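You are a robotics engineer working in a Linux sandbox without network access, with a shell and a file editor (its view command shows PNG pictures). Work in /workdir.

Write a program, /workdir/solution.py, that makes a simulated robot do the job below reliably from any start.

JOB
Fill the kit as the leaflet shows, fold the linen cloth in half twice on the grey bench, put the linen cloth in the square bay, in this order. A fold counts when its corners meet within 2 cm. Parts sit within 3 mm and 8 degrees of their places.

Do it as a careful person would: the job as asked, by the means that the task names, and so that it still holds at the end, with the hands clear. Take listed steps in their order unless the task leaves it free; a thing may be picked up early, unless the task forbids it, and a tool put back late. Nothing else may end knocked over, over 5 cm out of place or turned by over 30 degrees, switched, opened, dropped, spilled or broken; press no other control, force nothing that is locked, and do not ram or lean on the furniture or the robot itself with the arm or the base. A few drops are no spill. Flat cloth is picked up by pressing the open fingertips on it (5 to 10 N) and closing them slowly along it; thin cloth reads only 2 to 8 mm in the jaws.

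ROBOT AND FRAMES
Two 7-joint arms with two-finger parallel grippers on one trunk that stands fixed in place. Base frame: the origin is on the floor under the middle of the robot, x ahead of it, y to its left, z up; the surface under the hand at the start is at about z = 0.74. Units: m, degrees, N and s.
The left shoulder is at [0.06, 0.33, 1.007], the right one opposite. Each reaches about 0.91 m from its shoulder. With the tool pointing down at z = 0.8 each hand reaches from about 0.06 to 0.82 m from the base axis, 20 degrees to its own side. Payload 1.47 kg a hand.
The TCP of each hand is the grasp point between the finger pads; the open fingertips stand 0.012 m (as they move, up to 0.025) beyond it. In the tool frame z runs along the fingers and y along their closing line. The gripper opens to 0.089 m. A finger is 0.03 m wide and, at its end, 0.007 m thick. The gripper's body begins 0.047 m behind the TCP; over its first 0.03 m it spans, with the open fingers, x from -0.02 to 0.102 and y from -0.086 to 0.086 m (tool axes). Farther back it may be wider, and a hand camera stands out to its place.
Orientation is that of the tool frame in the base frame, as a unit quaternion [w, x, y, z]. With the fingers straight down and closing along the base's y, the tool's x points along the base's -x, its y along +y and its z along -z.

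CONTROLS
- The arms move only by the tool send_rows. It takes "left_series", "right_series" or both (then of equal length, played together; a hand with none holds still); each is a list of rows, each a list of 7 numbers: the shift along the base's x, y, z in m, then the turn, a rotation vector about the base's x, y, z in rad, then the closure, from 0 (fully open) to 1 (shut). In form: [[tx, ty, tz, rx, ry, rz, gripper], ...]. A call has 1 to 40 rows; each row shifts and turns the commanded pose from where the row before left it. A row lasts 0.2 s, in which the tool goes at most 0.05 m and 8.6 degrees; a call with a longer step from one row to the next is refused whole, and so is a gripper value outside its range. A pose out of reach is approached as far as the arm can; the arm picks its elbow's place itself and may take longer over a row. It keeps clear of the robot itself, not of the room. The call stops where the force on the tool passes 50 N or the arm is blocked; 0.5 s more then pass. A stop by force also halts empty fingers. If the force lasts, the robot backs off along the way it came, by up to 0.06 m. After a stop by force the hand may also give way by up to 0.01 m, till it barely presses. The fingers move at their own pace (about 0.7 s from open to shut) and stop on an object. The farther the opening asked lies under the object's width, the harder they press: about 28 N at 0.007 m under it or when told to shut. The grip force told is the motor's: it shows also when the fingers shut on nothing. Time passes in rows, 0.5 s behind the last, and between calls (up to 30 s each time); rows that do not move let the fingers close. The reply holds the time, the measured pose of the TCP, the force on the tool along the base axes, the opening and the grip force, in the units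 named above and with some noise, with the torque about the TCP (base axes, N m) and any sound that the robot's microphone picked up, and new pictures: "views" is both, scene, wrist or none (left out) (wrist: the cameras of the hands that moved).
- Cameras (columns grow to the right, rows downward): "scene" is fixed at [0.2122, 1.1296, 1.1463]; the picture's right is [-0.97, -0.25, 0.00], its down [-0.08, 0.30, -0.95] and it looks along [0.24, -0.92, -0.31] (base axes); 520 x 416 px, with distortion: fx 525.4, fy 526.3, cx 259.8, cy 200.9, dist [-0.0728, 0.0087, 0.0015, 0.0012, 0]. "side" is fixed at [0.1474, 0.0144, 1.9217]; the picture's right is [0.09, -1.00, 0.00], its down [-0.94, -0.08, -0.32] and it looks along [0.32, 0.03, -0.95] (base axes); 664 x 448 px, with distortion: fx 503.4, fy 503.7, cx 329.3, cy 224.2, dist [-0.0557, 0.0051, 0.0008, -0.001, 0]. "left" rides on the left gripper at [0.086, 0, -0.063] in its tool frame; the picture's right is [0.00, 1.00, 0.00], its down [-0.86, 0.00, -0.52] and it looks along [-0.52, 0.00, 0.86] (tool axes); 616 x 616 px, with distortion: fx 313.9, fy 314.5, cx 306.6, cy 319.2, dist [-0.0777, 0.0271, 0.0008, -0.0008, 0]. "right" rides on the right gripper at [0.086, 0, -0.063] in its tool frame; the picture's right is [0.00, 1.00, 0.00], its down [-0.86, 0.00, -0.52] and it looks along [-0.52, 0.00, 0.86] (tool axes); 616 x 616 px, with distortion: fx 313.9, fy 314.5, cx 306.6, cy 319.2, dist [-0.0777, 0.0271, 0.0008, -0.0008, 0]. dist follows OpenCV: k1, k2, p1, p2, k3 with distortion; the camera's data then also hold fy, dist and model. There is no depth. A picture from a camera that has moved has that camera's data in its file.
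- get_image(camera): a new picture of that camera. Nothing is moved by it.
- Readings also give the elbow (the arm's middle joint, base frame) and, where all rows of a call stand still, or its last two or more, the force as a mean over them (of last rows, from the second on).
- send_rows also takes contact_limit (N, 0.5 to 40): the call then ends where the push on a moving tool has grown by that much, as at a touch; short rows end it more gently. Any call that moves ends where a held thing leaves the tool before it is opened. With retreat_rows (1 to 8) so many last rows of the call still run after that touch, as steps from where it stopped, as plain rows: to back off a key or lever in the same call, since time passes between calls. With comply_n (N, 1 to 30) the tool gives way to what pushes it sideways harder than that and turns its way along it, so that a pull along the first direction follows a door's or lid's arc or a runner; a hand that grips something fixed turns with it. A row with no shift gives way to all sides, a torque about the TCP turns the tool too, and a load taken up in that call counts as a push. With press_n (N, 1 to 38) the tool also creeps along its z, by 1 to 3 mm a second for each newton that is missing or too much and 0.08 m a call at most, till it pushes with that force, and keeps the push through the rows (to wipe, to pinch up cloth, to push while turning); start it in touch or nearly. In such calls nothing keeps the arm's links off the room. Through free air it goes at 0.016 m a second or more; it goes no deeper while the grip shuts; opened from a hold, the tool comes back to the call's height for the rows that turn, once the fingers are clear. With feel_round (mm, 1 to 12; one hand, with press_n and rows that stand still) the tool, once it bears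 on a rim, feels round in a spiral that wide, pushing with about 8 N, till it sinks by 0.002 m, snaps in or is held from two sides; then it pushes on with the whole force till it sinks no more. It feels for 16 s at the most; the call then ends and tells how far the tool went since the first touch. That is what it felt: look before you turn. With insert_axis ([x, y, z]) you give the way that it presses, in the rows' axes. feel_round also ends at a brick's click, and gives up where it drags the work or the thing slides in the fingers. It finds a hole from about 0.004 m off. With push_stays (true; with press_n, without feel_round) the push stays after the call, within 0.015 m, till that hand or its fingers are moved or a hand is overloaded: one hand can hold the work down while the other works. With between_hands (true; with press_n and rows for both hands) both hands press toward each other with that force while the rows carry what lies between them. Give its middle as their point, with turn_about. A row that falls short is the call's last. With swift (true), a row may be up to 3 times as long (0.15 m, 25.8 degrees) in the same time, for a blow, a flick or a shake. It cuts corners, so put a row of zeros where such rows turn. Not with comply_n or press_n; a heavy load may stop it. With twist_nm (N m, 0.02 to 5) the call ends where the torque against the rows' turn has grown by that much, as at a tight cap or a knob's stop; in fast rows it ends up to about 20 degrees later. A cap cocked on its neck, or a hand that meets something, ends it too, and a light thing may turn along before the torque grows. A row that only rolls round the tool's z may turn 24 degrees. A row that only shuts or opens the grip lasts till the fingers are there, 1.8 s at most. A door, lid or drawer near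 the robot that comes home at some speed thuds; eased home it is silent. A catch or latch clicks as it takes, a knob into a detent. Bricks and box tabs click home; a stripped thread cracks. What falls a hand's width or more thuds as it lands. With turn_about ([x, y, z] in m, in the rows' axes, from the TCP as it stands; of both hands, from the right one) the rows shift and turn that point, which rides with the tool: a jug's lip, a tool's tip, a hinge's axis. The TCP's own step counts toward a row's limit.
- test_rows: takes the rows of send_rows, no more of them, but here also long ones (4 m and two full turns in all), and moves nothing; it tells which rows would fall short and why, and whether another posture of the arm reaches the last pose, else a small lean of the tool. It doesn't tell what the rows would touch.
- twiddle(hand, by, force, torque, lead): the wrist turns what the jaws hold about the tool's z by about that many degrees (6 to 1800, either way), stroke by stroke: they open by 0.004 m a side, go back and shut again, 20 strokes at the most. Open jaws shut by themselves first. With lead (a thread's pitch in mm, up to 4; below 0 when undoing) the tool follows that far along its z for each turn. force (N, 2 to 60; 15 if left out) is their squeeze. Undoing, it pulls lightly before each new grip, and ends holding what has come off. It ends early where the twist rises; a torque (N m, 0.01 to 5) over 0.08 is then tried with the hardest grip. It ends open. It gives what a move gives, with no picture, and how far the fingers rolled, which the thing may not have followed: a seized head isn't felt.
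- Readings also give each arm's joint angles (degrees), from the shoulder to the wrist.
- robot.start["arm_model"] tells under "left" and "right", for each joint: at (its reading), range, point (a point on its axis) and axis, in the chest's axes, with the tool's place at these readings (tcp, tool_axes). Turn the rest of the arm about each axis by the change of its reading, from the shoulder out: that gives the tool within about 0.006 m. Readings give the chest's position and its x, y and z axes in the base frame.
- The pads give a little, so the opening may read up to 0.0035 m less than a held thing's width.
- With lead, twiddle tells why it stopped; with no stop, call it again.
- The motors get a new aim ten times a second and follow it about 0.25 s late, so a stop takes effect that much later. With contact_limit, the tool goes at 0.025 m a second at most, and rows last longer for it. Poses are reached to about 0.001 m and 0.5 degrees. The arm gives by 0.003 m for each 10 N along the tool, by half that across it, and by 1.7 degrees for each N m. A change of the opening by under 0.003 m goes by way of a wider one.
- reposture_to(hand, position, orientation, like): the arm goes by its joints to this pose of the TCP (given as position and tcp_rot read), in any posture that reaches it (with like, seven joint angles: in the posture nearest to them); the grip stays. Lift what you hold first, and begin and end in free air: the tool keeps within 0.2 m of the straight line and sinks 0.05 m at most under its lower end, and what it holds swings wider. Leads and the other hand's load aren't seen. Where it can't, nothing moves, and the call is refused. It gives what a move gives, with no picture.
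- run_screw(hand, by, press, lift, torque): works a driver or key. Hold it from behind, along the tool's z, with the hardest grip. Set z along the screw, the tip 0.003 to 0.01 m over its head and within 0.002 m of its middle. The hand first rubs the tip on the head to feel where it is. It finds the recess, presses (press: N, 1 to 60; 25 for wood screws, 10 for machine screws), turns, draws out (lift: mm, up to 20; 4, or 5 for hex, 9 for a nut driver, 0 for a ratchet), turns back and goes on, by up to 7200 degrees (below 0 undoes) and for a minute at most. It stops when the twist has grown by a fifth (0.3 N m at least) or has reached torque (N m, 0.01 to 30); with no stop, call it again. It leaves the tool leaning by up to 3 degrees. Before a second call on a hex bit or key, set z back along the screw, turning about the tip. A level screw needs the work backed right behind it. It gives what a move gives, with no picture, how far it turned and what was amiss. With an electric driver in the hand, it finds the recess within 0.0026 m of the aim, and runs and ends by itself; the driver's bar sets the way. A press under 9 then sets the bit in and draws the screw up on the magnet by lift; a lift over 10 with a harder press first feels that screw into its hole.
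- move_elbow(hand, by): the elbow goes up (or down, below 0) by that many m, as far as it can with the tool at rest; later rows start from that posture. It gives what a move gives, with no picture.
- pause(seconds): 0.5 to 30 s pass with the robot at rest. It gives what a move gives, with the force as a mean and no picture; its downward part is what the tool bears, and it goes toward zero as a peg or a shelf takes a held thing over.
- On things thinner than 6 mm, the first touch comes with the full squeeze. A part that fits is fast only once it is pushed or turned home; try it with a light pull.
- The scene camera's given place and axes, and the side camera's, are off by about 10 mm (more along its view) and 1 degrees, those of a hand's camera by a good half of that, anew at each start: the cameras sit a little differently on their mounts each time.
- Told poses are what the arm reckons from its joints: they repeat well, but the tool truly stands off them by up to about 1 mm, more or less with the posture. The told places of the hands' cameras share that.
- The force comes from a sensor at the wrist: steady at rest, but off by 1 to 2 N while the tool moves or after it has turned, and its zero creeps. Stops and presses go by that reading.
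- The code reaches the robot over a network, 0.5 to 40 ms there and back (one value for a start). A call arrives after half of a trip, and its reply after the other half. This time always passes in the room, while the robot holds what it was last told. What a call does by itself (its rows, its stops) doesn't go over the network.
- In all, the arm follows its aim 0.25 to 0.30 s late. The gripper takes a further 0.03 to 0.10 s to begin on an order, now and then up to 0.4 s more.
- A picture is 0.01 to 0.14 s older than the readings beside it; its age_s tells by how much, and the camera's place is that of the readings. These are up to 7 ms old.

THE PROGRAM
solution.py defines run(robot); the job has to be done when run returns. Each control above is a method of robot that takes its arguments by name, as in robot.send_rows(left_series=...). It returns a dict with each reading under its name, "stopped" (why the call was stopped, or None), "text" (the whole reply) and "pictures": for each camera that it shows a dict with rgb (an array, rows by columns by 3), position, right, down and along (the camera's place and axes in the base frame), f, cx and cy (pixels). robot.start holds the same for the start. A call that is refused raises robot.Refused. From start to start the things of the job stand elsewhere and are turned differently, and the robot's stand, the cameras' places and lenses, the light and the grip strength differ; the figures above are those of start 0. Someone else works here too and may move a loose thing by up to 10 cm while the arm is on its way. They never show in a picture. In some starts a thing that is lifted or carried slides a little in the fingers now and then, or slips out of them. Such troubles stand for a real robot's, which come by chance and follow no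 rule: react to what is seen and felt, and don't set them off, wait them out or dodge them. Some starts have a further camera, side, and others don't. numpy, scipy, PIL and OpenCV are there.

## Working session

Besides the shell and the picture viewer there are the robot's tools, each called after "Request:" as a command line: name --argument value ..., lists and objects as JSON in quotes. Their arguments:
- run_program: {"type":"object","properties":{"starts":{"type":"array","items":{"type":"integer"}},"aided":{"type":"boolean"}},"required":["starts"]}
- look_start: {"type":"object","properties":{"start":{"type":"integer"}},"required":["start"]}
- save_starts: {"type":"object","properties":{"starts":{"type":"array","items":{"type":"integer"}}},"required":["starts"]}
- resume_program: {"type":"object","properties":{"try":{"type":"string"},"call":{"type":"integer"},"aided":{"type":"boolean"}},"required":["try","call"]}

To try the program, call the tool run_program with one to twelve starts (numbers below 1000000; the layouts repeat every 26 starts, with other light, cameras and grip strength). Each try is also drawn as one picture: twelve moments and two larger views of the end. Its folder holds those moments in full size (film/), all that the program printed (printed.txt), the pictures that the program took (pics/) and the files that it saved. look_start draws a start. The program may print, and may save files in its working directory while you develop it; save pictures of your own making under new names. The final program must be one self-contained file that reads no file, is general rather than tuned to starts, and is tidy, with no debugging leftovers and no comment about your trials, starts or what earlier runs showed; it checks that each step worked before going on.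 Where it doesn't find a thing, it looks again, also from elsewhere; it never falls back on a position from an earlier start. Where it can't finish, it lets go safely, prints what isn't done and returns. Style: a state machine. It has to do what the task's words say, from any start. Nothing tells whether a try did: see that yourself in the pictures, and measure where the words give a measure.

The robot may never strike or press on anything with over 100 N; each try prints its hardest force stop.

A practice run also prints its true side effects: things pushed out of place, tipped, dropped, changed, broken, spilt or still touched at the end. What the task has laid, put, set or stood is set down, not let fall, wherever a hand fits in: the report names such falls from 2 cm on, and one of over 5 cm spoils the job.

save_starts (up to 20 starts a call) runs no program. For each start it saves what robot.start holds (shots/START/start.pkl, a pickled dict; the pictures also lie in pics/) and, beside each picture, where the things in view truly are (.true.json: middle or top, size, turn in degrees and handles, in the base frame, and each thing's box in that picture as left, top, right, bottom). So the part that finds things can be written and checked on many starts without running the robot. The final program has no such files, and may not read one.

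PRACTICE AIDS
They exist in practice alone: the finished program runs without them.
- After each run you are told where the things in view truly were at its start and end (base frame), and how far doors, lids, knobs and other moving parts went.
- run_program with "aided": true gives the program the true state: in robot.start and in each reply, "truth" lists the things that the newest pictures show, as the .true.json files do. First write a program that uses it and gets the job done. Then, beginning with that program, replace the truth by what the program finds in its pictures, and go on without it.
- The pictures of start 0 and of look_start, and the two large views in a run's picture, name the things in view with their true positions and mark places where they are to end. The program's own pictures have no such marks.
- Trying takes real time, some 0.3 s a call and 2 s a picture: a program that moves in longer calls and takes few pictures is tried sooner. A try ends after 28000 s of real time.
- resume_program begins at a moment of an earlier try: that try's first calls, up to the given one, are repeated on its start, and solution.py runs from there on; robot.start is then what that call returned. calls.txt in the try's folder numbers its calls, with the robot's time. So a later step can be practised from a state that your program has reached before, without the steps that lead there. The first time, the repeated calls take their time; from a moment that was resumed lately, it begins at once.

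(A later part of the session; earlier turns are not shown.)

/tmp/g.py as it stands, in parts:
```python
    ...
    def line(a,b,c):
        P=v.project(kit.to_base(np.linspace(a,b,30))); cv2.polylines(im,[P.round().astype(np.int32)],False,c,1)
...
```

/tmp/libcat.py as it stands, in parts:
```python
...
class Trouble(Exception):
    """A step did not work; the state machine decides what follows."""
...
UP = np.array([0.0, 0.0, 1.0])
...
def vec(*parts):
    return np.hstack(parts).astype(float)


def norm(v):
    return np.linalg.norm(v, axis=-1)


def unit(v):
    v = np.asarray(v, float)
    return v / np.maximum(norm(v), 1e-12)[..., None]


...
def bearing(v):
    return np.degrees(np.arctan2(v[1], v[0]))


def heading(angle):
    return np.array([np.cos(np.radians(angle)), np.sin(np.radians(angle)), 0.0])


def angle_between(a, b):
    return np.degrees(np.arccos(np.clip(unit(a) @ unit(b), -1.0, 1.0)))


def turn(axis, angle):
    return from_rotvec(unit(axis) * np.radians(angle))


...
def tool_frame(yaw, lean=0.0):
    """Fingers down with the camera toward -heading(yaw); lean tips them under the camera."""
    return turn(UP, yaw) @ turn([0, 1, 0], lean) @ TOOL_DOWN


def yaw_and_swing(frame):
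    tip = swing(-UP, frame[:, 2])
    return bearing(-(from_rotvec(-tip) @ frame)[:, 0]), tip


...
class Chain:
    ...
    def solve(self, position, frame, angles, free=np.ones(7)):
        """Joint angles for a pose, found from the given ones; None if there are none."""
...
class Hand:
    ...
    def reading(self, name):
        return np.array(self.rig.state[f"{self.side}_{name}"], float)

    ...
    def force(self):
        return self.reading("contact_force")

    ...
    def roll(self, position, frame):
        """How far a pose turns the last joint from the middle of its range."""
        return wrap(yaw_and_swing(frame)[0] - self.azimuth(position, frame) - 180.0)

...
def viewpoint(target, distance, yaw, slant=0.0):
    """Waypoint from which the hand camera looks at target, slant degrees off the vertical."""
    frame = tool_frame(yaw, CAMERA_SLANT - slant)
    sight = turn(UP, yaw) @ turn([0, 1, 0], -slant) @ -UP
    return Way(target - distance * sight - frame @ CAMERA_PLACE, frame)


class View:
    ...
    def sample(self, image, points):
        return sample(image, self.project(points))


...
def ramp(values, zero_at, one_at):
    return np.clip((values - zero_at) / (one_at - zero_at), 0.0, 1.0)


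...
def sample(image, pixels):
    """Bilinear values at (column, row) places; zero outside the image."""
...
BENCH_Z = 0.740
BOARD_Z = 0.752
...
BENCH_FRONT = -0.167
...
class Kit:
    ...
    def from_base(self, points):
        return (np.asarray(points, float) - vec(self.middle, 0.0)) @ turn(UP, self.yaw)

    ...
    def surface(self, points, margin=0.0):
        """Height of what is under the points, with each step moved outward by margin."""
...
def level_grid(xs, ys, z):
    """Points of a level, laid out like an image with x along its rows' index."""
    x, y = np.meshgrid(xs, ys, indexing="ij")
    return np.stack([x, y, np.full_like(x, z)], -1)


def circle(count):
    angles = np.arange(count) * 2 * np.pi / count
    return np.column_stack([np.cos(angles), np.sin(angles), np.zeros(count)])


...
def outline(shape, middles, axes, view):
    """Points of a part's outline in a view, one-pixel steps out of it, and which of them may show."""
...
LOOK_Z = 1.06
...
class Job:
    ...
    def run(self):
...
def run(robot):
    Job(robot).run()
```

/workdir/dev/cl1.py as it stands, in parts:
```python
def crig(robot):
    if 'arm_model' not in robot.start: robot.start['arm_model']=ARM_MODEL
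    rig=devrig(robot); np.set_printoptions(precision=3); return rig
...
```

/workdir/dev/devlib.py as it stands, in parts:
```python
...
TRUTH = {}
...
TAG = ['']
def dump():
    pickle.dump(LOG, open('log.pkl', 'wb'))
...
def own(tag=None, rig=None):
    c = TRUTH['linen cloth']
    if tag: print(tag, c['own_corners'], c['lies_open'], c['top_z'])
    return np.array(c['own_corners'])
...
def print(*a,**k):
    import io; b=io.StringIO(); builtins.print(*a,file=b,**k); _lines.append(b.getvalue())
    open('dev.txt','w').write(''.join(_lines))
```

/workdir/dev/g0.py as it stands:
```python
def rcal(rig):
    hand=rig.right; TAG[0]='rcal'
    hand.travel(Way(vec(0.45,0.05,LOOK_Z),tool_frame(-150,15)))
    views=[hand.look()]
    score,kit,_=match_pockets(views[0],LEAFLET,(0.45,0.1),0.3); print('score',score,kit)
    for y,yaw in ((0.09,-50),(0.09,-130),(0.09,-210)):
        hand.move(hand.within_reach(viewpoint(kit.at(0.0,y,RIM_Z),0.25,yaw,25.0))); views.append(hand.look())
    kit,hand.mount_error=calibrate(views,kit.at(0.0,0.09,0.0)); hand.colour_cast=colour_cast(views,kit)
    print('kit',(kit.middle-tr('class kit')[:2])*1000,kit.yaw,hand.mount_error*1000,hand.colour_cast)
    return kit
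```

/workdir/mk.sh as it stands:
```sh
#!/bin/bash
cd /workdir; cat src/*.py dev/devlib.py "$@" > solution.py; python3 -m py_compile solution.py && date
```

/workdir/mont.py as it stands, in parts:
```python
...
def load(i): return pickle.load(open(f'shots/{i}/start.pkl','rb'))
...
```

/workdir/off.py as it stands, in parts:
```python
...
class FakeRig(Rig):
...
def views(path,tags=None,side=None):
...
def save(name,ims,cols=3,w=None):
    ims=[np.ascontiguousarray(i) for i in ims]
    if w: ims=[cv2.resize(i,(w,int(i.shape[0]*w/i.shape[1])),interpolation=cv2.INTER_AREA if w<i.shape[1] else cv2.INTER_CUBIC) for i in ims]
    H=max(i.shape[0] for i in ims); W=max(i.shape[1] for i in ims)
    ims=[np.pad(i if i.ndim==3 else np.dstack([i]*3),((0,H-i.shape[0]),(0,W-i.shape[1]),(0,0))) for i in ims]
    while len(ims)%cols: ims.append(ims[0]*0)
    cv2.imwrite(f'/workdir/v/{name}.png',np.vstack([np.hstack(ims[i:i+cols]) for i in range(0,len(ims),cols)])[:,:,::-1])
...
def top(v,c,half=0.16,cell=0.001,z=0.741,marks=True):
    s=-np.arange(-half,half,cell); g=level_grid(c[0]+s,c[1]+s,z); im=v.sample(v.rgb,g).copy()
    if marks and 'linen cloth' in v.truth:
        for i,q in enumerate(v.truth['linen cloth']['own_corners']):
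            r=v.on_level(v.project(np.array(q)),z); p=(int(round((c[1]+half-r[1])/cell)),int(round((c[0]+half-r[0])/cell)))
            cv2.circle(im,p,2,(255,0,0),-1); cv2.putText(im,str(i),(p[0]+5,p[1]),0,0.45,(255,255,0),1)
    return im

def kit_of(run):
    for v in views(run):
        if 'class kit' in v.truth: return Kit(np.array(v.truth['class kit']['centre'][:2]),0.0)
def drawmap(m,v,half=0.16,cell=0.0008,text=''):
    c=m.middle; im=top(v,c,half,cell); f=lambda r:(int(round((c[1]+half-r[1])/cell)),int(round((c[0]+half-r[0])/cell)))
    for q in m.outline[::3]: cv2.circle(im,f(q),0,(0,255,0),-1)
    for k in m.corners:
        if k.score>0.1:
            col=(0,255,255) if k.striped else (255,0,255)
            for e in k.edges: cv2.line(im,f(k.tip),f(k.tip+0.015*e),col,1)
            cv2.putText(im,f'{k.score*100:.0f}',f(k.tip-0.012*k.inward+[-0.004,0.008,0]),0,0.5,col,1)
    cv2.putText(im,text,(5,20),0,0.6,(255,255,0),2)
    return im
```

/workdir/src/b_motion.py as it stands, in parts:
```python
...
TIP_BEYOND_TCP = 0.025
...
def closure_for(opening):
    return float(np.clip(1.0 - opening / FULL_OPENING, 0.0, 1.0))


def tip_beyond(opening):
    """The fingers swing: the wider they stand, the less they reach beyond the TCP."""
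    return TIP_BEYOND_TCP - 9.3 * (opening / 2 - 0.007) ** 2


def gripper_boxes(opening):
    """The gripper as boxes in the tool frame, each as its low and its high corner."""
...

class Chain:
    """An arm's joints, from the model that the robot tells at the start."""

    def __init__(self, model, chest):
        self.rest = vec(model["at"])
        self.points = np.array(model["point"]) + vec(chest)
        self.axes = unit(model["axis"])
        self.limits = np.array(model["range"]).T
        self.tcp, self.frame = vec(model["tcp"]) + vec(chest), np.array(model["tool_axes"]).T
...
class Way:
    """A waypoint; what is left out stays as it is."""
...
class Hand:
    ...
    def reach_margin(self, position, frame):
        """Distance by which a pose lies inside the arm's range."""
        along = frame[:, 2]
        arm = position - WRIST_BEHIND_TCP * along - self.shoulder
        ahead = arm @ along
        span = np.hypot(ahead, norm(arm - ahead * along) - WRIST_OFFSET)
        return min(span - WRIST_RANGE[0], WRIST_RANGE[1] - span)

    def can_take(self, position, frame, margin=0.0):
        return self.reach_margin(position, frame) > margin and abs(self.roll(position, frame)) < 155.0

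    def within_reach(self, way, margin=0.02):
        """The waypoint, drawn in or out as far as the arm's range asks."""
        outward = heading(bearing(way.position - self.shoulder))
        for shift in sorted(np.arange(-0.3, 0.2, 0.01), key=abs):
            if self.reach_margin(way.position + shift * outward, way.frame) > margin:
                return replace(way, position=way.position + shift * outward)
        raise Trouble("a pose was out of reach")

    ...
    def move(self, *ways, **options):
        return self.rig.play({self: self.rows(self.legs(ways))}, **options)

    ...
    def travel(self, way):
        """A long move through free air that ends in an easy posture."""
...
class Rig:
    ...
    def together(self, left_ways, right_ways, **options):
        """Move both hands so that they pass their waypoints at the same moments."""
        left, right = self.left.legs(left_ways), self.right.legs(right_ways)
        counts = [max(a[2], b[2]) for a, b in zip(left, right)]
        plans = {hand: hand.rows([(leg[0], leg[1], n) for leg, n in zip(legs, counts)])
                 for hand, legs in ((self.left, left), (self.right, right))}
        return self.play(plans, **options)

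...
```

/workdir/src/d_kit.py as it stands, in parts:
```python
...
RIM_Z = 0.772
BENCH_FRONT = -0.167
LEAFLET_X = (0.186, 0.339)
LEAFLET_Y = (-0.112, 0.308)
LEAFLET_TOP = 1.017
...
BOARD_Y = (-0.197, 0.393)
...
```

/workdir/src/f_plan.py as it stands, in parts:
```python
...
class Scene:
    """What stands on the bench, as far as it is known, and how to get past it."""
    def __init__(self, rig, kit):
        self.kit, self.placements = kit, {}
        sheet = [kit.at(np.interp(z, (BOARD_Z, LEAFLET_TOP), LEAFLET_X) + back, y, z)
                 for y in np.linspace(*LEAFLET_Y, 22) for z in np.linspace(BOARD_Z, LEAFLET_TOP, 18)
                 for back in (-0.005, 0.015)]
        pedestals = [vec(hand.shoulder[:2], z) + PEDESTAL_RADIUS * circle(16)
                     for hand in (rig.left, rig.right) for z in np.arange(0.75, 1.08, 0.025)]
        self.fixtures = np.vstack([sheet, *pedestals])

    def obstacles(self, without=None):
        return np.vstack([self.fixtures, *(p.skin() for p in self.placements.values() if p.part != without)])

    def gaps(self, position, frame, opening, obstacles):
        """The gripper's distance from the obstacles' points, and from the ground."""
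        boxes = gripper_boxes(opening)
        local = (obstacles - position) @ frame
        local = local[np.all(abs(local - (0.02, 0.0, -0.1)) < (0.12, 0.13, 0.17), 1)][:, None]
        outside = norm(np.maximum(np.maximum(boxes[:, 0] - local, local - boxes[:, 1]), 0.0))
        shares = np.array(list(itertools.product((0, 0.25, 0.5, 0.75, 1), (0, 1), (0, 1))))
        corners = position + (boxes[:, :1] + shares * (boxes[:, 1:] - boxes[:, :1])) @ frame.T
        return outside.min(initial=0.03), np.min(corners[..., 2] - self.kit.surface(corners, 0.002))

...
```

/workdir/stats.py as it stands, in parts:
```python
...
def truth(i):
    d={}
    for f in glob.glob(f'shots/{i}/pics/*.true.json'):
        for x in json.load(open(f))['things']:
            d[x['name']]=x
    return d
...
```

```bash
cd /workdir && cat > src/h_cloth.py <<'E'
# --------------------------------------------------------------------------
# Seeing the cloth
# --------------------------------------------------------------------------

CLOTH_SIDE = 0.268
BENCH_END = -0.652
CELL = 0.001
MAP_ORIGIN = np.array([BENCH_FRONT + 0.002, BENCH_END + 0.01])
TAN_HUE = (0.19, -0.335)
BLUE_HUE = (-0.34, 0.30)


@dataclass
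class Corner:
    """A corner of the cloth's outline, with the directions of its two edges."""
    tip: np.ndarray
    edges: np.ndarray  # the bluer one first
    blue: np.ndarray  # for each edge, how much of it is lined by a stripe
    score: float

    @property
    def inward(self):
        return unit(self.edges.sum(0))

    @property
    def striped(self):
        return self.blue[0] > 0.6 and self.blue[1] < 0.5


def disc(radius):
    return cv2.getStructuringElement(cv2.MORPH_ELLIPSE, (2 * radius + 1,) * 2)


def bench_hue(hues):
    """The greyest of the frequent hues."""
    if len(hues) < 100:
        raise Trouble("the bench does not show")
    tries = hues[::len(hues) // 50]
    counts = np.sum(norm(hues - tries[:, None]) < 0.08, 1)
    frequent = tries[counts > 0.3 * counts.max()]
    best = frequent[norm(frequent - (0.05, -0.15)).argmin()]
    return np.median(hues[norm(hues - best) < 0.15], 0)


class ClothMap:
    """The bench right of the kit from above: where it shows, where there is cloth, and where its stripes."""

    def __init__(self, kit, shown, cloth, blue):
        self.kit, self.shown, self.cloth, self.blue = kit, shown, cloth, blue
        mask = cv2.morphologyEx(np.uint8(cloth > 0.5), cv2.MORPH_OPEN, disc(1))
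        contours = cv2.findContours(mask, cv2.RETR_EXTERNAL, cv2.CHAIN_APPROX_NONE)[0]
        contour = max(contours, key=cv2.contourArea, default=np.zeros((1, 1, 2), np.int32))
        self.mask = cv2.drawContours(np.zeros_like(mask), [contour], 0, 1, -1)
        self.area = self.mask.sum() * CELL ** 2
        if self.area < 0.004:
            raise Trouble("the cloth does not show")
        self.outline = self.to_base(contour[:, 0])
        self.middle = self.to_base(np.argwhere(self.mask).mean(0)[::-1])

    @classmethod
    def of_view(cls, view, kit):
        ground = kit.to_base(level_grid(np.arange(MAP_ORIGIN[0], 0.40, CELL), np.arange(MAP_ORIGIN[1], -0.10, CELL), 0.0))
        ground[..., 2] = kit.surface(ground) + 0.001
        shown = (view.sample(view.clear, ground) > 0.99) & (kit.surface(ground, 0.003) <= BOARD_Z)
        hue = view.sample(view.tones, ground)[..., 1:]
        hue = hue - bench_hue(hue[shown & (ground[..., 2] < BOARD_Z)][::20])
        redder_than_tan = hue @ unit((-TAN_HUE[1], TAN_HUE[0]))
        tan = ramp(hue @ unit(TAN_HUE) / norm(TAN_HUE), 0.25, 0.75)
        tan *= ramp(redder_than_tan, np.where(kit.surface(ground, 0.012) > BENCH_Z, 0.16, 0.5), 0.08)
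        blue = ramp(hue @ unit(BLUE_HUE) / norm(BLUE_HUE), 0.2, 0.6)
        return cls(kit, shown, cv2.morphologyEx(np.maximum(tan, blue), cv2.MORPH_CLOSE, disc(2)) * shown, blue * shown)

    @classmethod
    def agreed(cls, maps):
        """What several maps have in common."""
        looks = np.sum([each.shown for each in maps], 0)
        cloth = np.min([np.where(each.shown, each.cloth, looks > 0) for each in maps], 0)
        return cls(maps[0].kit, looks > 0, cloth, np.sum([each.blue for each in maps], 0) / np.maximum(looks, 1))

    def to_base(self, pixels):
        places = MAP_ORIGIN + CELL * np.asarray(pixels, float)[..., ::-1]
        return self.kit.to_base(np.concatenate([places, np.full_like(places[..., :1], BENCH_Z)], -1))

    def at(self, image, points):
        return sample(np.float32(image), ((self.kit.from_base(points)[..., :2] - MAP_ORIGIN) / CELL)[..., ::-1])

    @cached_property
    def corners(self):
        """The corners of the outline that are about right-angled, the most clear-cut first."""
        path = ndimage.gaussian_filter1d(self.outline, 1.0, 0, mode="wrap")
        lengths = np.cumsum(norm(path - np.roll(path, 1, 0)))
        reach, found = np.arange(0.004, 0.0221, 0.001), []
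        for here in np.arange(0.0, lengths[-1], 0.0015):
            arms = np.stack([np.interp(here + np.outer((-1, 1), reach), lengths, axis, period=lengths[-1])
                             for axis in path.T], -1)
            middles, edges = arms.mean(1), unit(np.einsum("ijk,j->ik", arms, reach - reach.mean()))
            angle = angle_between(*edges)
            if not 45.0 < angle < 120.0:
                continue
            along = np.linalg.solve(np.column_stack([edges[0, :2], -edges[1, :2]]), (middles[1] - middles[0])[:2])
            tip = middles[0] + along[0] * edges[0]
            inward = unit(edges.sum(0))
            if self.at(self.mask, tip + 0.012 * inward) < 0.5 or self.at(self.shown, tip + 0.01 * circle(8)).min() < 0.5:
                continue
            crooked = np.sqrt(np.mean(norm(np.cross(arms - middles[:, None], edges[:, None])) ** 2))
            flaws = vec((angle - 85.0) / 30.0, crooked / 0.001, norm(self.outline - tip).min() / 0.004)
            sideways = unit(inward - (edges @ inward)[:, None] * edges)
            blue = self.at(self.blue, tip + edges[:, None] * (reach + 0.004)[:, None] + 0.0035 * sideways[:, None]).mean(1)
            order = np.argsort(-blue)
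            found.append(Corner(tip, edges[order], blue[order], float(np.exp(-0.5 * flaws @ flaws))))
        corners = []
        for corner in sorted(found, key=lambda corner: -corner.score):
            if all(norm(corner.tip - other.tip) > 0.015 for other in corners):
                corners.append(corner)
        return corners


class Cloth:
    """The cloth as several views show it."""

    def __init__(self, views, kit):
        self.views, self.maps = views, [ClothMap.of_view(view, kit) for view in views]
        self.map = ClothMap.agreed(self.maps)

    @cached_property
    def corners(self):
        """Corners that the views agree on, each at its height over the bench, the most clear-cut first."""
        heights, found = np.arange(0.0, 0.04, 0.001), []
        sightings = [(corner, view, corner.tip + np.outer(heights / (view.place[2] - BENCH_Z), view.place - corner.tip))
                     for view, each in zip(self.views, self.maps) for corner in each.corners]
        for corner, _, ray in sightings:
            support = np.array([other.score * np.exp(-0.5 * (norm(other_ray - ray) / 0.004) ** 2)
                                * (other.inward @ corner.inward > 0.7) for other, _, other_ray in sightings])
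            level = np.argmax(support.sum(0) - heights)
            weights = support[:, level] / support[:, level].sum()
            tip, blue = (weights @ np.array(values) for values in zip(*((s[2][level], s[0].blue) for s in sightings)))
            score = support[:, level].sum() / len(self.views) * np.exp(-heights[level] / 0.04)
            found.append((score + 0.1 * corner.score, Corner(tip, corner.edges, blue, score)))
        corners = []
        for _, corner in sorted(found, key=lambda entry: -entry[0]):
            if all(norm((corner.tip - other.tip)[:2]) > 0.02 for other in corners):
                corners.append(corner)
        return corners


E
./py - <<'E'
s=open('off.py').read()
i=s.index('def drawmap')
s=s[:i]+'''def drawmap(cl,v,half=0.16,cell=0.0008,text='',least=0.15):
    m=cl.map; c=m.middle; im=top(v,c,half,cell); f=lambda r:(int(round((c[1]+half-r[1])/cell)),int(round((c[0]+half-r[0])/cell)))
    for q in m.outline[::3]: cv2.circle(im,f(q),0,(0,255,0),-1)
    for k in cl.corners:
        if k.score>least:
            col=(0,255,255) if k.striped else (255,0,255)
            for e in k.edges: cv2.line(im,f(k.tip),f(k.tip+0.015*e),col,1)
            cv2.putText(im,f'{k.score*100:.0f}/{(k.tip[2]-BENCH_Z)*1000:.0f}',f(k.tip-0.014*k.inward+[-0.004,0.02,0]),0,0.45,col,1)
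    cv2.putText(im,text,(5,20),0,0.6,(255,255,0),2)
    return im
'''
open('off.py','w').write(s)
E
cat > /tmp/a.py <<'E'
from off import *
import time
ims=[]
for s in (0,1,2,3,4,5,6,7,9,16,22,24):
    r=f'024_start{s}'; V=views(r,['cloth']); t=time.time(); m=Cloth(V[1:],kit_of(r)); C=np.array(V[2].truth['linen cloth']['own_corners'])
    f=lambda k:f"{k.score:.2f}/{(k.tip[2]-BENCH_Z)*1000:.0f}/c{norm(C-k.tip).argmin()}:{norm(C-k.tip).min()*1000:.0f}"
    print(s,'striped',[f(k) for k in m.corners if k.striped],'plain',[f(k) for k in m.corners if not k.striped][:3],round(time.time()-t,1))
E
./py /tmp/a.py
```

```text
0 striped ['0.81/-0/c3:1', '0.58/1/c0:2', '0.24/0/c1:20', '0.17/-0/c1:57'] plain ['0.49/2/c2:63', '0.35/8/c2:66', '0.20/39/c2:46'] 0.9
1 striped ['0.81/-0/c3:1', '0.58/12/c0:12', '0.20/-0/c1:66'] plain ['0.44/-0/c2:23', '0.40/5/c1:65', '0.34/10/c2:10'] 1.1
2 striped ['0.89/-0/c3:2', '0.87/-0/c0:2'] plain ['0.56/13/c2:29', '0.30/10/c2:14', '0.29/-0/c3:41'] 1.0
3 striped ['0.95/-0/c0:4', '0.81/-0/c3:1'] plain ['0.73/10/c2:40', '0.30/-0/c2:11', '0.30/9/c1:61'] 0.8
4 striped ['0.95/-0/c0:2', '0.86/1/c3:0'] plain ['0.71/11/c2:36', '0.54/10/c1:63', '0.33/14/c1:63'] 0.8
5 striped ['0.85/-0/c3:1', '0.61/-0/c0:1', '0.46/3/c2:5'] plain ['0.66/5/c2:62', '0.51/6/c0:50', '0.32/22/c1:34'] 0.8
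6 striped ['0.87/-0/c3:1', '0.28/7/c0:6', '0.26/-0/c1:63'] plain ['0.37/6/c3:69', '0.22/-0/c0:29', '0.14/23/c0:56'] 0.8
7 striped ['0.83/1/c3:3', '0.47/12/c0:11'] plain ['0.60/11/c2:15', '0.45/11/c1:62', '0.37/4/c0:57'] 0.9
9 striped ['0.90/-0/c3:1', '0.89/-0/c0:2', '0.15/36/c1:69'] plain ['0.69/-0/c2:3', '0.45/-0/c1:78', '0.29/14/c2:57'] 0.9
16 striped ['0.96/-0/c0:3', '0.80/1/c3:1'] plain ['0.67/3/c2:81', '0.44/16/c1:59', '0.36/-0/c2:4'] 0.7
22 striped ['0.92/-0/c0:2', '0.85/-0/c3:3'] plain ['0.53/2/c2:63', '0.50/9/c1:44', '0.32/14/c3:52'] 0.8
24 striped ['0.85/1/c3:1', '0.46/12/c0:14'] plain ['0.59/9/c2:38', '0.39/5/c1:58', '0.24/29/c2:60'] 0.9
```

```bash
cd /workdir && ./py - <<'E'
s=open('src/b_motion.py').read()
s=s.replace('''class Chain:''','''def gripper_points(position, frame, opening):
    boxes = gripper_boxes(opening)
    shares = np.array(list(itertools.product((0, 0.25, 0.5, 0.75, 1), (0, 0.5, 1), (0, 0.5, 1))))
    return position + (boxes[:, :1] + shares * (boxes[:, 1:] - boxes[:, :1])).reshape(-1, 3) @ frame.T


class Chain:''')
open('src/b_motion.py','w').write(s)
s=open('src/f_plan.py').read()
s=s.replace('''        shares = np.array(list(itertools.product((0, 0.25, 0.5, 0.75, 1), (0, 1), (0, 1))))
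        corners = position + (boxes[:, :1] + shares * (boxes[:, 1:] - boxes[:, :1])) @ frame.T
        return outside.min(initial=0.03), np.min(corners[..., 2] - self.kit.surface(corners, 0.002))''','''        points = gripper_points(position, frame, opening)
        return outside.min(initial=0.03), np.min(points[:, 2] - self.kit.surface(points, 0.002))''')
s=s.replace('''        self.fixtures = np.vstack([sheet, *pedestals])''','''        wall = [kit.at(x, BENCH_END - 0.005, z) for x in np.arange(-0.3, 0.5, 0.025) for z in np.arange(0.75, 1.4, 0.025)]
        self.fixtures = np.vstack([sheet, *pedestals, wall])''')
open('src/f_plan.py','w').write(s)
s=open('src/h_cloth.py').read().replace("BENCH_END = -0.652\n","")
open('src/h_cloth.py','w').write(s)
s=open('src/d_kit.py').read().replace("BENCH_FRONT = -0.167\n","BENCH_FRONT = -0.167\nBENCH_END = -0.652\n")
open('src/d_kit.py','w').write(s)
E
cat > src/i_folder.py <<'E'
# --------------------------------------------------------------------------
# Handling the cloth
# --------------------------------------------------------------------------

PINCH_OPENING = 0.035
HOLD_OPENING = 0.005
PINCH_DEPTH = 0.014
HOVER = 0.08
TRAIL = 0.035


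@dataclass
class Pinch:
    """A hand's hold on the cloth: where it is taken, and the way in which the ridge between the pads should run."""
    hand: Hand
    point: np.ndarray
    ridge: float
    slack: float = 45.0  # by how much the ridge may run askew
    opening: float = PINCH_OPENING
    force: float = 7.0
    frame: np.ndarray = None

    @property
    def offset(self):
        """The fingertips' lowest place in the tool frame."""
        return vec(-0.015 * np.clip(self.frame[2, 0] / 0.17, -1.0, 1.0), 0.0, TIP_BEYOND_TCP)

    def way(self, point, frame, **options):
        return Way(point - frame @ self.offset, frame, **options)

    @property
    def nip(self):
        return self.hand.position + self.hand.frame @ self.offset


def lay_path(length):
    """Distances short of the end, and heights, by which cloth that hangs this long is drawn out flat."""
    path = ((length + TRAIL, length + TRAIL), (length + 0.015, length + 0.005), (length / 2 + 0.02, length / 2 + 0.015),
            (0.045, 0.04), (0.02, 0.012), (0.0, 0.005))
    return np.array(path)


class Folder:
    """The steps by which the hands open, fold and carry the cloth."""

    def __init__(self, rig, scene):
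        self.rig, self.scene, self.kit = rig, scene, scene.kit
        self.last_seen = self.kit.at(0.05, -0.39, BENCH_Z)

    def has_room(self, ways, opening=HOLD_OPENING):
        """Whether each hand reaches its waypoint and is clear there of things and of the other hand."""
        for hand, way in ways.items():
            if not hand.can_take(way.position, way.frame, 0.008):
                return False
        for hand, way in ways.items():
            others = [gripper_points(other.position, other.frame, opening) for other in ways.values() if other is not way]
            gap, height = self.scene.gaps(way.position, way.frame, opening, np.vstack([self.scene.obstacles(), *others]))
            if gap < 0.02 or height < -0.003:
                return False
        return True

    def stances(self, pinch):
        """The ways to stand at a pinch, each with what speaks against it."""
        options = []
        for flip, askew, lean in itertools.product((0, 180), range(-60, 61, 15), (0, 15, 30, 40, -15)):
            stance = replace(pinch, frame=tool_frame(pinch.ridge + flip + askew, lean))
            ways = [stance.way(stance.point + lift * UP, stance.frame) for lift in (0.0, HOVER)]
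            if abs(askew) <= pinch.slack and all(self.has_room({pinch.hand: way}, pinch.opening) for way in ways):
                tight = ramp(min(pinch.hand.reach_margin(way.position, way.frame) for way in ways), 0.04, 0.0)
                options.append(((askew / 30.0) ** 2 + (lean / 30.0) ** 2 + tight, flip, stance))
        return sorted(options, key=lambda option: option[0])

    def places(self, depth, width):
        """Middles and yaws at which cloth of this size lies well on the bench, the best first."""
        options = []
        for x, y, yaw in itertools.product(np.arange(-0.07, 0.2, 0.015), np.arange(-0.5, -0.28, 0.015), (0, 12, 24, 36)):
            half = abs(turn(UP, yaw)) @ vec(depth, width, 0.0) / 2
            spare = vec(x - half[0] - BENCH_FRONT, BOARD_Y[0] - y - half[1], y - half[1] - BENCH_END - 0.04)
            if spare.min() > 0.02:
                options.append((ramp(spare, 0.05, 0.0).sum() + yaw / 60.0 + 3.0 * (x - y), self.kit.at(x, y, BENCH_Z), yaw))
        return [option[1:] for option in sorted(options, key=lambda option: option[0])]

    def carriage(self, pinch, flip, points, ridge):
        """Waypoints that take a pinch along the points with the least lean that does, or None."""
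        hand = pinch.hand
        for lean in (0, 15, 30, 42, -15):
            frame = tool_frame(ridge + flip, lean)
            ways = [pinch.way(point, frame, step=0.015) for point in points]
            start = pinch.way(pinch.point, pinch.frame)
            rolled = hand.roll(ways[0].position, frame) - hand.roll(start.position, start.frame)
            if abs(rolled) < 170.0 and all(hand.can_take(way.position, frame, 0.012) for way in ways):
                return ways
        return None

    def plan_lay(self, pinches, span, length, inset, sides):
        """Stances for two pinches, and the waypoints by which they lay the cloth out, this far apart.

        Seen from the left hand toward the right one, the cloth comes to lie on the left (1) or right (-1) side."""
        stances = [self.stances(pinch)[:8] for pinch in pinches]
        pairs = sorted(itertools.product(*stances), key=lambda pair: pair[0][0] + pair[1][0])
        pairs = [pair for pair in pairs if self.has_room(
            {stance.hand: stance.way(stance.point, stance.frame) for _, _, stance in pair}, PINCH_OPENING)]
        for pair in {(left[1], right[1]): (left, right) for left, right in pairs[::-1]}.values().__reversed__():
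            for (middle, yaw), side in itertools.product(self.places(length + inset, CLOTH_SIDE), sides):
                back, across = side * heading(yaw), heading(yaw - 90.0)
                path = middle + (inset - length) / 2 * back + lay_path(length) @ np.array([back, UP])
                plans = [self.carriage(stance, flip, path + sign * span / 2 * across, yaw - 90.0)
                         for (_, flip, stance), sign in zip(pair, (-1, 1))]
                if all(plans) and all(self.has_room({self.rig.left: a, self.rig.right: b}) for a, b in zip(*plans)):
                    return [stance for _, _, stance in pair], plans
        return None

    def approach(self, pinch):
        """Bring the open fingers over a pinch."""
        hand = pinch.hand
        hand.move(Way(hand.position + max(0.0, 0.9 - hand.position[2]) * UP, closure=closure_for(pinch.opening)))
        above = pinch.way(vec(pinch.point[:2], 0.9), pinch.frame)
        hand.travel(hand.within_reach(above, 0.008))
        hand.move(pinch.way(pinch.point + HOVER * UP, pinch.frame))

    def take(self, pinch):
        """Press the open fingertips on the cloth and close them slowly along it."""
        hand = pinch.hand
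        short = TIP_BEYOND_TCP - tip_beyond(pinch.opening)
        hand.move(pinch.way(pinch.point + 0.005 * UP + short * pinch.frame[:, 2], pinch.frame, step=0.015))
        hand.move(Way(rows=4), Way(closure=closure_for(HOLD_OPENING), rows=int(pinch.opening / 0.0035)),
                  press_n=pinch.force, insert_axis=[0.0, 0.0, -1.0])

    def release(self, hands):
        plans = [[Way(closure=closure_for(PINCH_OPENING), rows=3), Way(rows=2), Way(hand.position + HOVER * UP, step=0.02)]
                 for hand in hands]
        self.rig.together(*plans) if len(hands) == 2 else hands[0].move(*plans[0])

    def lift_and_lay(self, pinches, plans):
        for pinch in pinches[::-1]:
            self.approach(pinch)
        for pinch in pinches[::-1]:
            self.take(pinch)
        self.rig.together(*([pinch.way(pinch.nip + HOVER * UP, pinch.frame, step=0.015), ways[0], Way(rows=4)]
                            for pinch, ways in zip(pinches, plans)))
        self.hanging(pinches)
        self.rig.together(*(ways[1:] for ways in plans))
        self.release([pinch.hand for pinch in pinches])

    def hanging(self, pinches):
        pass

    def withdraw_left(self):
        hand = self.rig.left
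        hand.move(Way(hand.position + 0.04 * UP + 0.04 * heading(bearing(hand.shoulder - hand.position))))
        hand.travel(Way(vec(0.36, 0.2, LOOK_Z), tool_frame(-200.0)))

    def look(self, distance=0.27):
        hand, views = self.rig.right, []
        yaws = (-110.0, -180.0, -250.0)
        hand.move(Way(hand.position + max(0.0, 0.88 - hand.position[2]) * UP, closure=0.0))
        for yaw in yaws if hand.roll(hand.position, hand.frame) > 0 else yaws[::-1]:
            way = hand.within_reach(viewpoint(self.last_seen, distance, yaw, 20.0))
            hand.move(way) if views else hand.travel(way)
            views.append(hand.look())
        cloth = Cloth(views, self.kit)
        self.last_seen = cloth.map.middle
        return cloth

    def corner_pinches(self, first, second, edges):
        """Pinches for the left and the right hand at two corners, whose given edges join them."""
        pinches = []
        for hand, corner, edge, sign in zip((self.rig.left, self.rig.right), (first, second), edges, (1, -1)):
            along, across = corner.edges[edge], corner.edges[1 - edge]
            point = corner.tip + 0.017 * along + PINCH_DEPTH * across
            pinches.append(Pinch(hand, vec(point[:2], self.kit.surface(point)), bearing(sign * along)))
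        return pinches, np.sign(np.cross(first.edges[edges[0]], first.inward)[2])


E
cat > /tmp/a.py <<'E'
from off import *
import time
st=pickle.load(open('shots/0/start.pkl','rb')); rig=FakeRig(st)
for s in (0,1,2,3,4,5,6,7,9,16,22,24):
    r=f'024_start{s}'; V=views(r,['cloth']); kit=kit_of(r); m=Cloth(V[1:],kit); F=Folder(rig,Scene(rig,kit)); t=time.time()
    a,b=sorted([k for k in m.corners if k.striped][:2],key=lambda k:norm(k.tip-rig.left.shoulder))
    P,side=F.corner_pinches(a,b,(0,0)); r=F.plan_lay(P,0.228,0.254,0.014,[side])
    ys=lambda f:f'{yaw_and_swing(f)[0]:.0f}/{np.degrees(np.arcsin(f[2,0])):.0f}'
    if r: print(s,side,[(round(p.ridge),ys(p.frame)) for p in r[0]],[(ys(w[0].frame),kit.from_base(w[-1].position)[:2].round(2)) for w in r[1]],round(time.time()-t,1))
    else: print(s,'none',[len(F.stances(p)) for p in P],round(time.time()-t,1))
E
./py /tmp/a.py
```

```text
0 1.0 [(-16, '149/30'), (-117, '63/0')] [('102/42', array([-0.12, -0.29])), ('102/30', array([-0.08, -0.5 ]))] 2.5
1 none [48, 60] 2.5
2 1.0 [(-57, '108/15'), (-106, '-106/0')] [('90/30', array([-0.1 , -0.27])), ('-90/15', array([-0.1, -0.5]))] 2.3
3 1.0 [(-61, '119/30'), (-116, '-116/0')] [('102/42', array([-0.11, -0.3 ])), ('-78/0', array([-0.06, -0.53]))] 1.1
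4 1.0 [(-65, '115/30'), (-129, '51/0')] [('102/42', array([-0.12, -0.29])), ('102/30', array([-0.08, -0.5 ]))] 3.1
5 none [47, 61] 1.7
6 none [11, 63] 0.6
7 1.0 [(4, '169/30'), (-101, '79/0')] [('102/42', array([-0.12, -0.32])), ('102/30', array([-0.08, -0.53]))] 3.2
9 none [0, 55] 0.8
16 none [9, 60] 2.0
22 none [0, 69] 0.5
24 1.0 [(-11, '154/40'), (-102, '78/0')] [('114/42', array([-0.11, -0.33])), ('114/30', array([-0.02, -0.54]))] 1.5
```

```bash
cd /workdir && ./py - <<'E'
s=open('src/i_folder.py').read()
s=s.replace('''        return Way(point - frame @ self.offset, frame, **options)
''','''        """The tool with the nip over a point and the fingertips' lowest edge at its height."""
        z = point[2] - TIP_BEYOND_TCP * frame[2, 2] + 0.015 * abs(frame[2, 0])
        return Way(vec((point - frame @ self.offset)[:2], z), frame, **options)
''')
s=s.replace('''        self.last_seen = self.kit.at(0.05, -0.39, BENCH_Z)
''','''        self.obstacles, self.last_seen = scene.obstacles(), self.kit.at(0.05, -0.39, BENCH_Z)
''')
s=s.replace("np.vstack([self.scene.obstacles(), *others])","np.vstack([self.obstacles, *others])")
a=s.index("        stances = [self.stances(pinch)[:8]"); b=s.index("    def approach")
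s=s[:a]+'''        pairs = sorted(itertools.product(*map(self.stances, pinches)), key=lambda pair: pair[0][0] + pair[1][0])
        places, tried = self.places(length + inset, CLOTH_SIDE), set()
        for (_, left_flip, left), (_, right_flip, right) in pairs[:600]:
            standing = {stance.hand: stance.way(stance.point, stance.frame) for stance in (left, right)}
            if (left_flip, right_flip) in tried or not self.has_room(standing, left.opening):
                continue
            tried.add((left_flip, right_flip))
            for (middle, yaw), side in itertools.product(places, sides):
                back, across = side * heading(yaw), heading(yaw - 90.0)
                path = middle + (inset - length) / 2 * back + lay_path(length) @ np.array([back, UP])
                lefts = self.carriage(left, left_flip, path - span / 2 * across, yaw - 90.0)
                rights = lefts and self.carriage(right, right_flip, path + span / 2 * across, yaw - 90.0)
                if rights and all(self.has_room({left.hand: a, right.hand: b}) for a, b in zip(lefts, rights)):
                    return (left, right), (lefts, rights)
        return None

'''+s[b:]
open('src/i_folder.py','w').write(s)
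E
./py /tmp/a.py
```

```text
0 1.0 [(-16, '149/30'), (-117, '63/0')] [('102/42', array([-0.12, -0.29])), ('102/30', array([-0.08, -0.5 ]))] 1.1
1 1.0 [(-4, '176/30'), (-113, '-113/0')] [('90/42', array([-0.1 , -0.26])), ('-90/0', array([-0.1 , -0.49]))] 1.5
2 1.0 [(-57, '108/15'), (-106, '-106/0')] [('90/30', array([-0.1 , -0.27])), ('-90/15', array([-0.1, -0.5]))] 0.9
3 1.0 [(-61, '119/30'), (-116, '-116/0')] [('102/42', array([-0.11, -0.3 ])), ('-78/0', array([-0.06, -0.53]))] 0.8
4 1.0 [(-65, '115/30'), (-129, '51/0')] [('102/42', array([-0.12, -0.29])), ('102/30', array([-0.08, -0.5 ]))] 1.5
5 1.0 [(-22, '158/30'), (-90, '-90/0')] [('90/42', array([-0.1 , -0.26])), ('-90/0', array([-0.1 , -0.49]))] 1.8
6 1.0 [(2, '167/40'), (-121, '44/30')] [('114/42', array([-0.12, -0.33])), ('114/30', array([-0.03, -0.55]))] 1.3
7 1.0 [(4, '169/30'), (-101, '79/0')] [('102/42', array([-0.12, -0.32])), ('102/30', array([-0.08, -0.53]))] 1.4
9 none [0, 55] 1.0
16 none [9, 60] 1.6
22 none [0, 69] 1.0
24 1.0 [(-11, '154/40'), (-102, '78/0')] [('114/42', array([-0.11, -0.33])), ('114/30', array([-0.02, -0.54]))] 1.7
```

```bash
cd /workdir && cat >> dev/g0.py <<'E'
def short(tag):
    C=own(); c=TRUTH['linen cloth']; print(tag,c['lies_open'],c['top_z'],'z',(C[:,2]*1000-741).round().astype(int).tolist(),' '.join(f'{i}{j}:{norm(C[i]-C[j])*1000:.0f}' for i in range(4) for j in range(i+1,4))); return C
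def _hanging(self,pinches):
    t=TAG[0]; TAG[0]='hang'
    for p in pinches: p.hand.look()
    C=short('  hang')
    for p in pinches: i=norm(C-p.nip).argmin(); print('   ',p.hand.side,i,((C[i]-p.nip)@p.hand.frame*1000).round(),p.hand.opening*1000,p.hand.reading('gripper_force'))
    TAG[0]=t
Folder.hanging=_hanging
_take=Folder.take
def _take2(self,p):
    _take(self,p); print('  take',p.hand.side,round(self.rig.state['t']),((p.nip-p.point)*1000).round(1),round(p.hand.opening*1000,1),p.hand.reading('gripper_force'),p.hand.force[2])
Folder.take=_take2
def flook(F,tag,**k):
    TAG[0]=tag; cl=F.look(**k); C=short(tag)
    f=lambda k:f"{'S' if k.striped else 'p'}{k.score:.2f}/{(k.tip[2]-BENCH_Z)*1000:.0f}/c{norm(C-k.tip).argmin()}:{norm(C-k.tip).min()*1000:.0f}"
    print('   area',round(cl.map.area/CLOTH_SIDE**2,3),[f(k) for k in cl.corners[:5]]); return cl
def setup(robot):
    rig=crig(robot); kit=rcal(rig); F=Folder(rig,Scene(rig,kit)); print('CAL',repr((kit.middle.round(5).tolist(),round(float(kit.yaw),3),rig.right.mount_error.round(5).tolist())))
    return rig,F
def guarded(f):
    def run(robot):
        try: f(robot)
        except Exception:
            import traceback; print(traceback.format_exc()[-900:])
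        finally: dump()
    return run
E
cat > dev/g2.py <<'E'
@guarded
def run(robot):
    rig,F=setup(robot); cl=flook(F,'start')
    a,b=sorted([k for k in cl.corners if k.striped][:2],key=lambda k:norm(k.tip-rig.left.shoulder))
    P,side=F.corner_pinches(a,b,(0,0)); r=F.plan_lay(P,0.228,0.254,0.014,[side])
    rig.left.travel(Way(vec(0.36, 0.2, LOOK_Z), tool_frame(-200.0)))
    F.lift_and_lay(*r); F.last_seen=own().mean(0); F.withdraw_left(); flook(F,'laid')
E
cat > cshow <<'E'
#!/bin/bash
# cshow runprefix tags cols : dev.txt and top views
cd /workdir; cat > /tmp/cshow.py <<F
from off import *
ims=[]
for r in sorted(glob.glob('runs/$1*'),key=lambda r:(r[:8],int(r.split('start')[1]))):
    r=r[5:]; print('==',r); print(''.join(l[:${W:-200}].rstrip()+'\n' for l in open(f'runs/{r}/dev.txt') if not l.startswith(('score','kit','CAL'))),end='')
    for t in '$2'.split(','):
        V=views(r,[t])
        if not V: continue
        if len(V)%3: 
            for v in V: ims.append(cv2.resize(v.rgb,(400,400),interpolation=cv2.INTER_AREA))
            continue
        for i in range(0,len(V),3):
            v=V[i+1]; c=np.array(v.truth['linen cloth']['own_corners']); c=(c.max(0)+c.min(0))/2
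            im=top(v,c,${H:-0.2},${H:-0.2}/200); cv2.putText(im,r.split('start')[1]+' '+t,(5,20),0,0.6,(255,255,0),2); ims.append(im)
if ims: save('a',ims,${3:-4})
F
./py /tmp/cshow.py
E
chmod +x cshow; ./mk.sh dev/arm.py dev/cl1.py dev/g0.py dev/g2.py
```

```text
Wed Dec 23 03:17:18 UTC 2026
```

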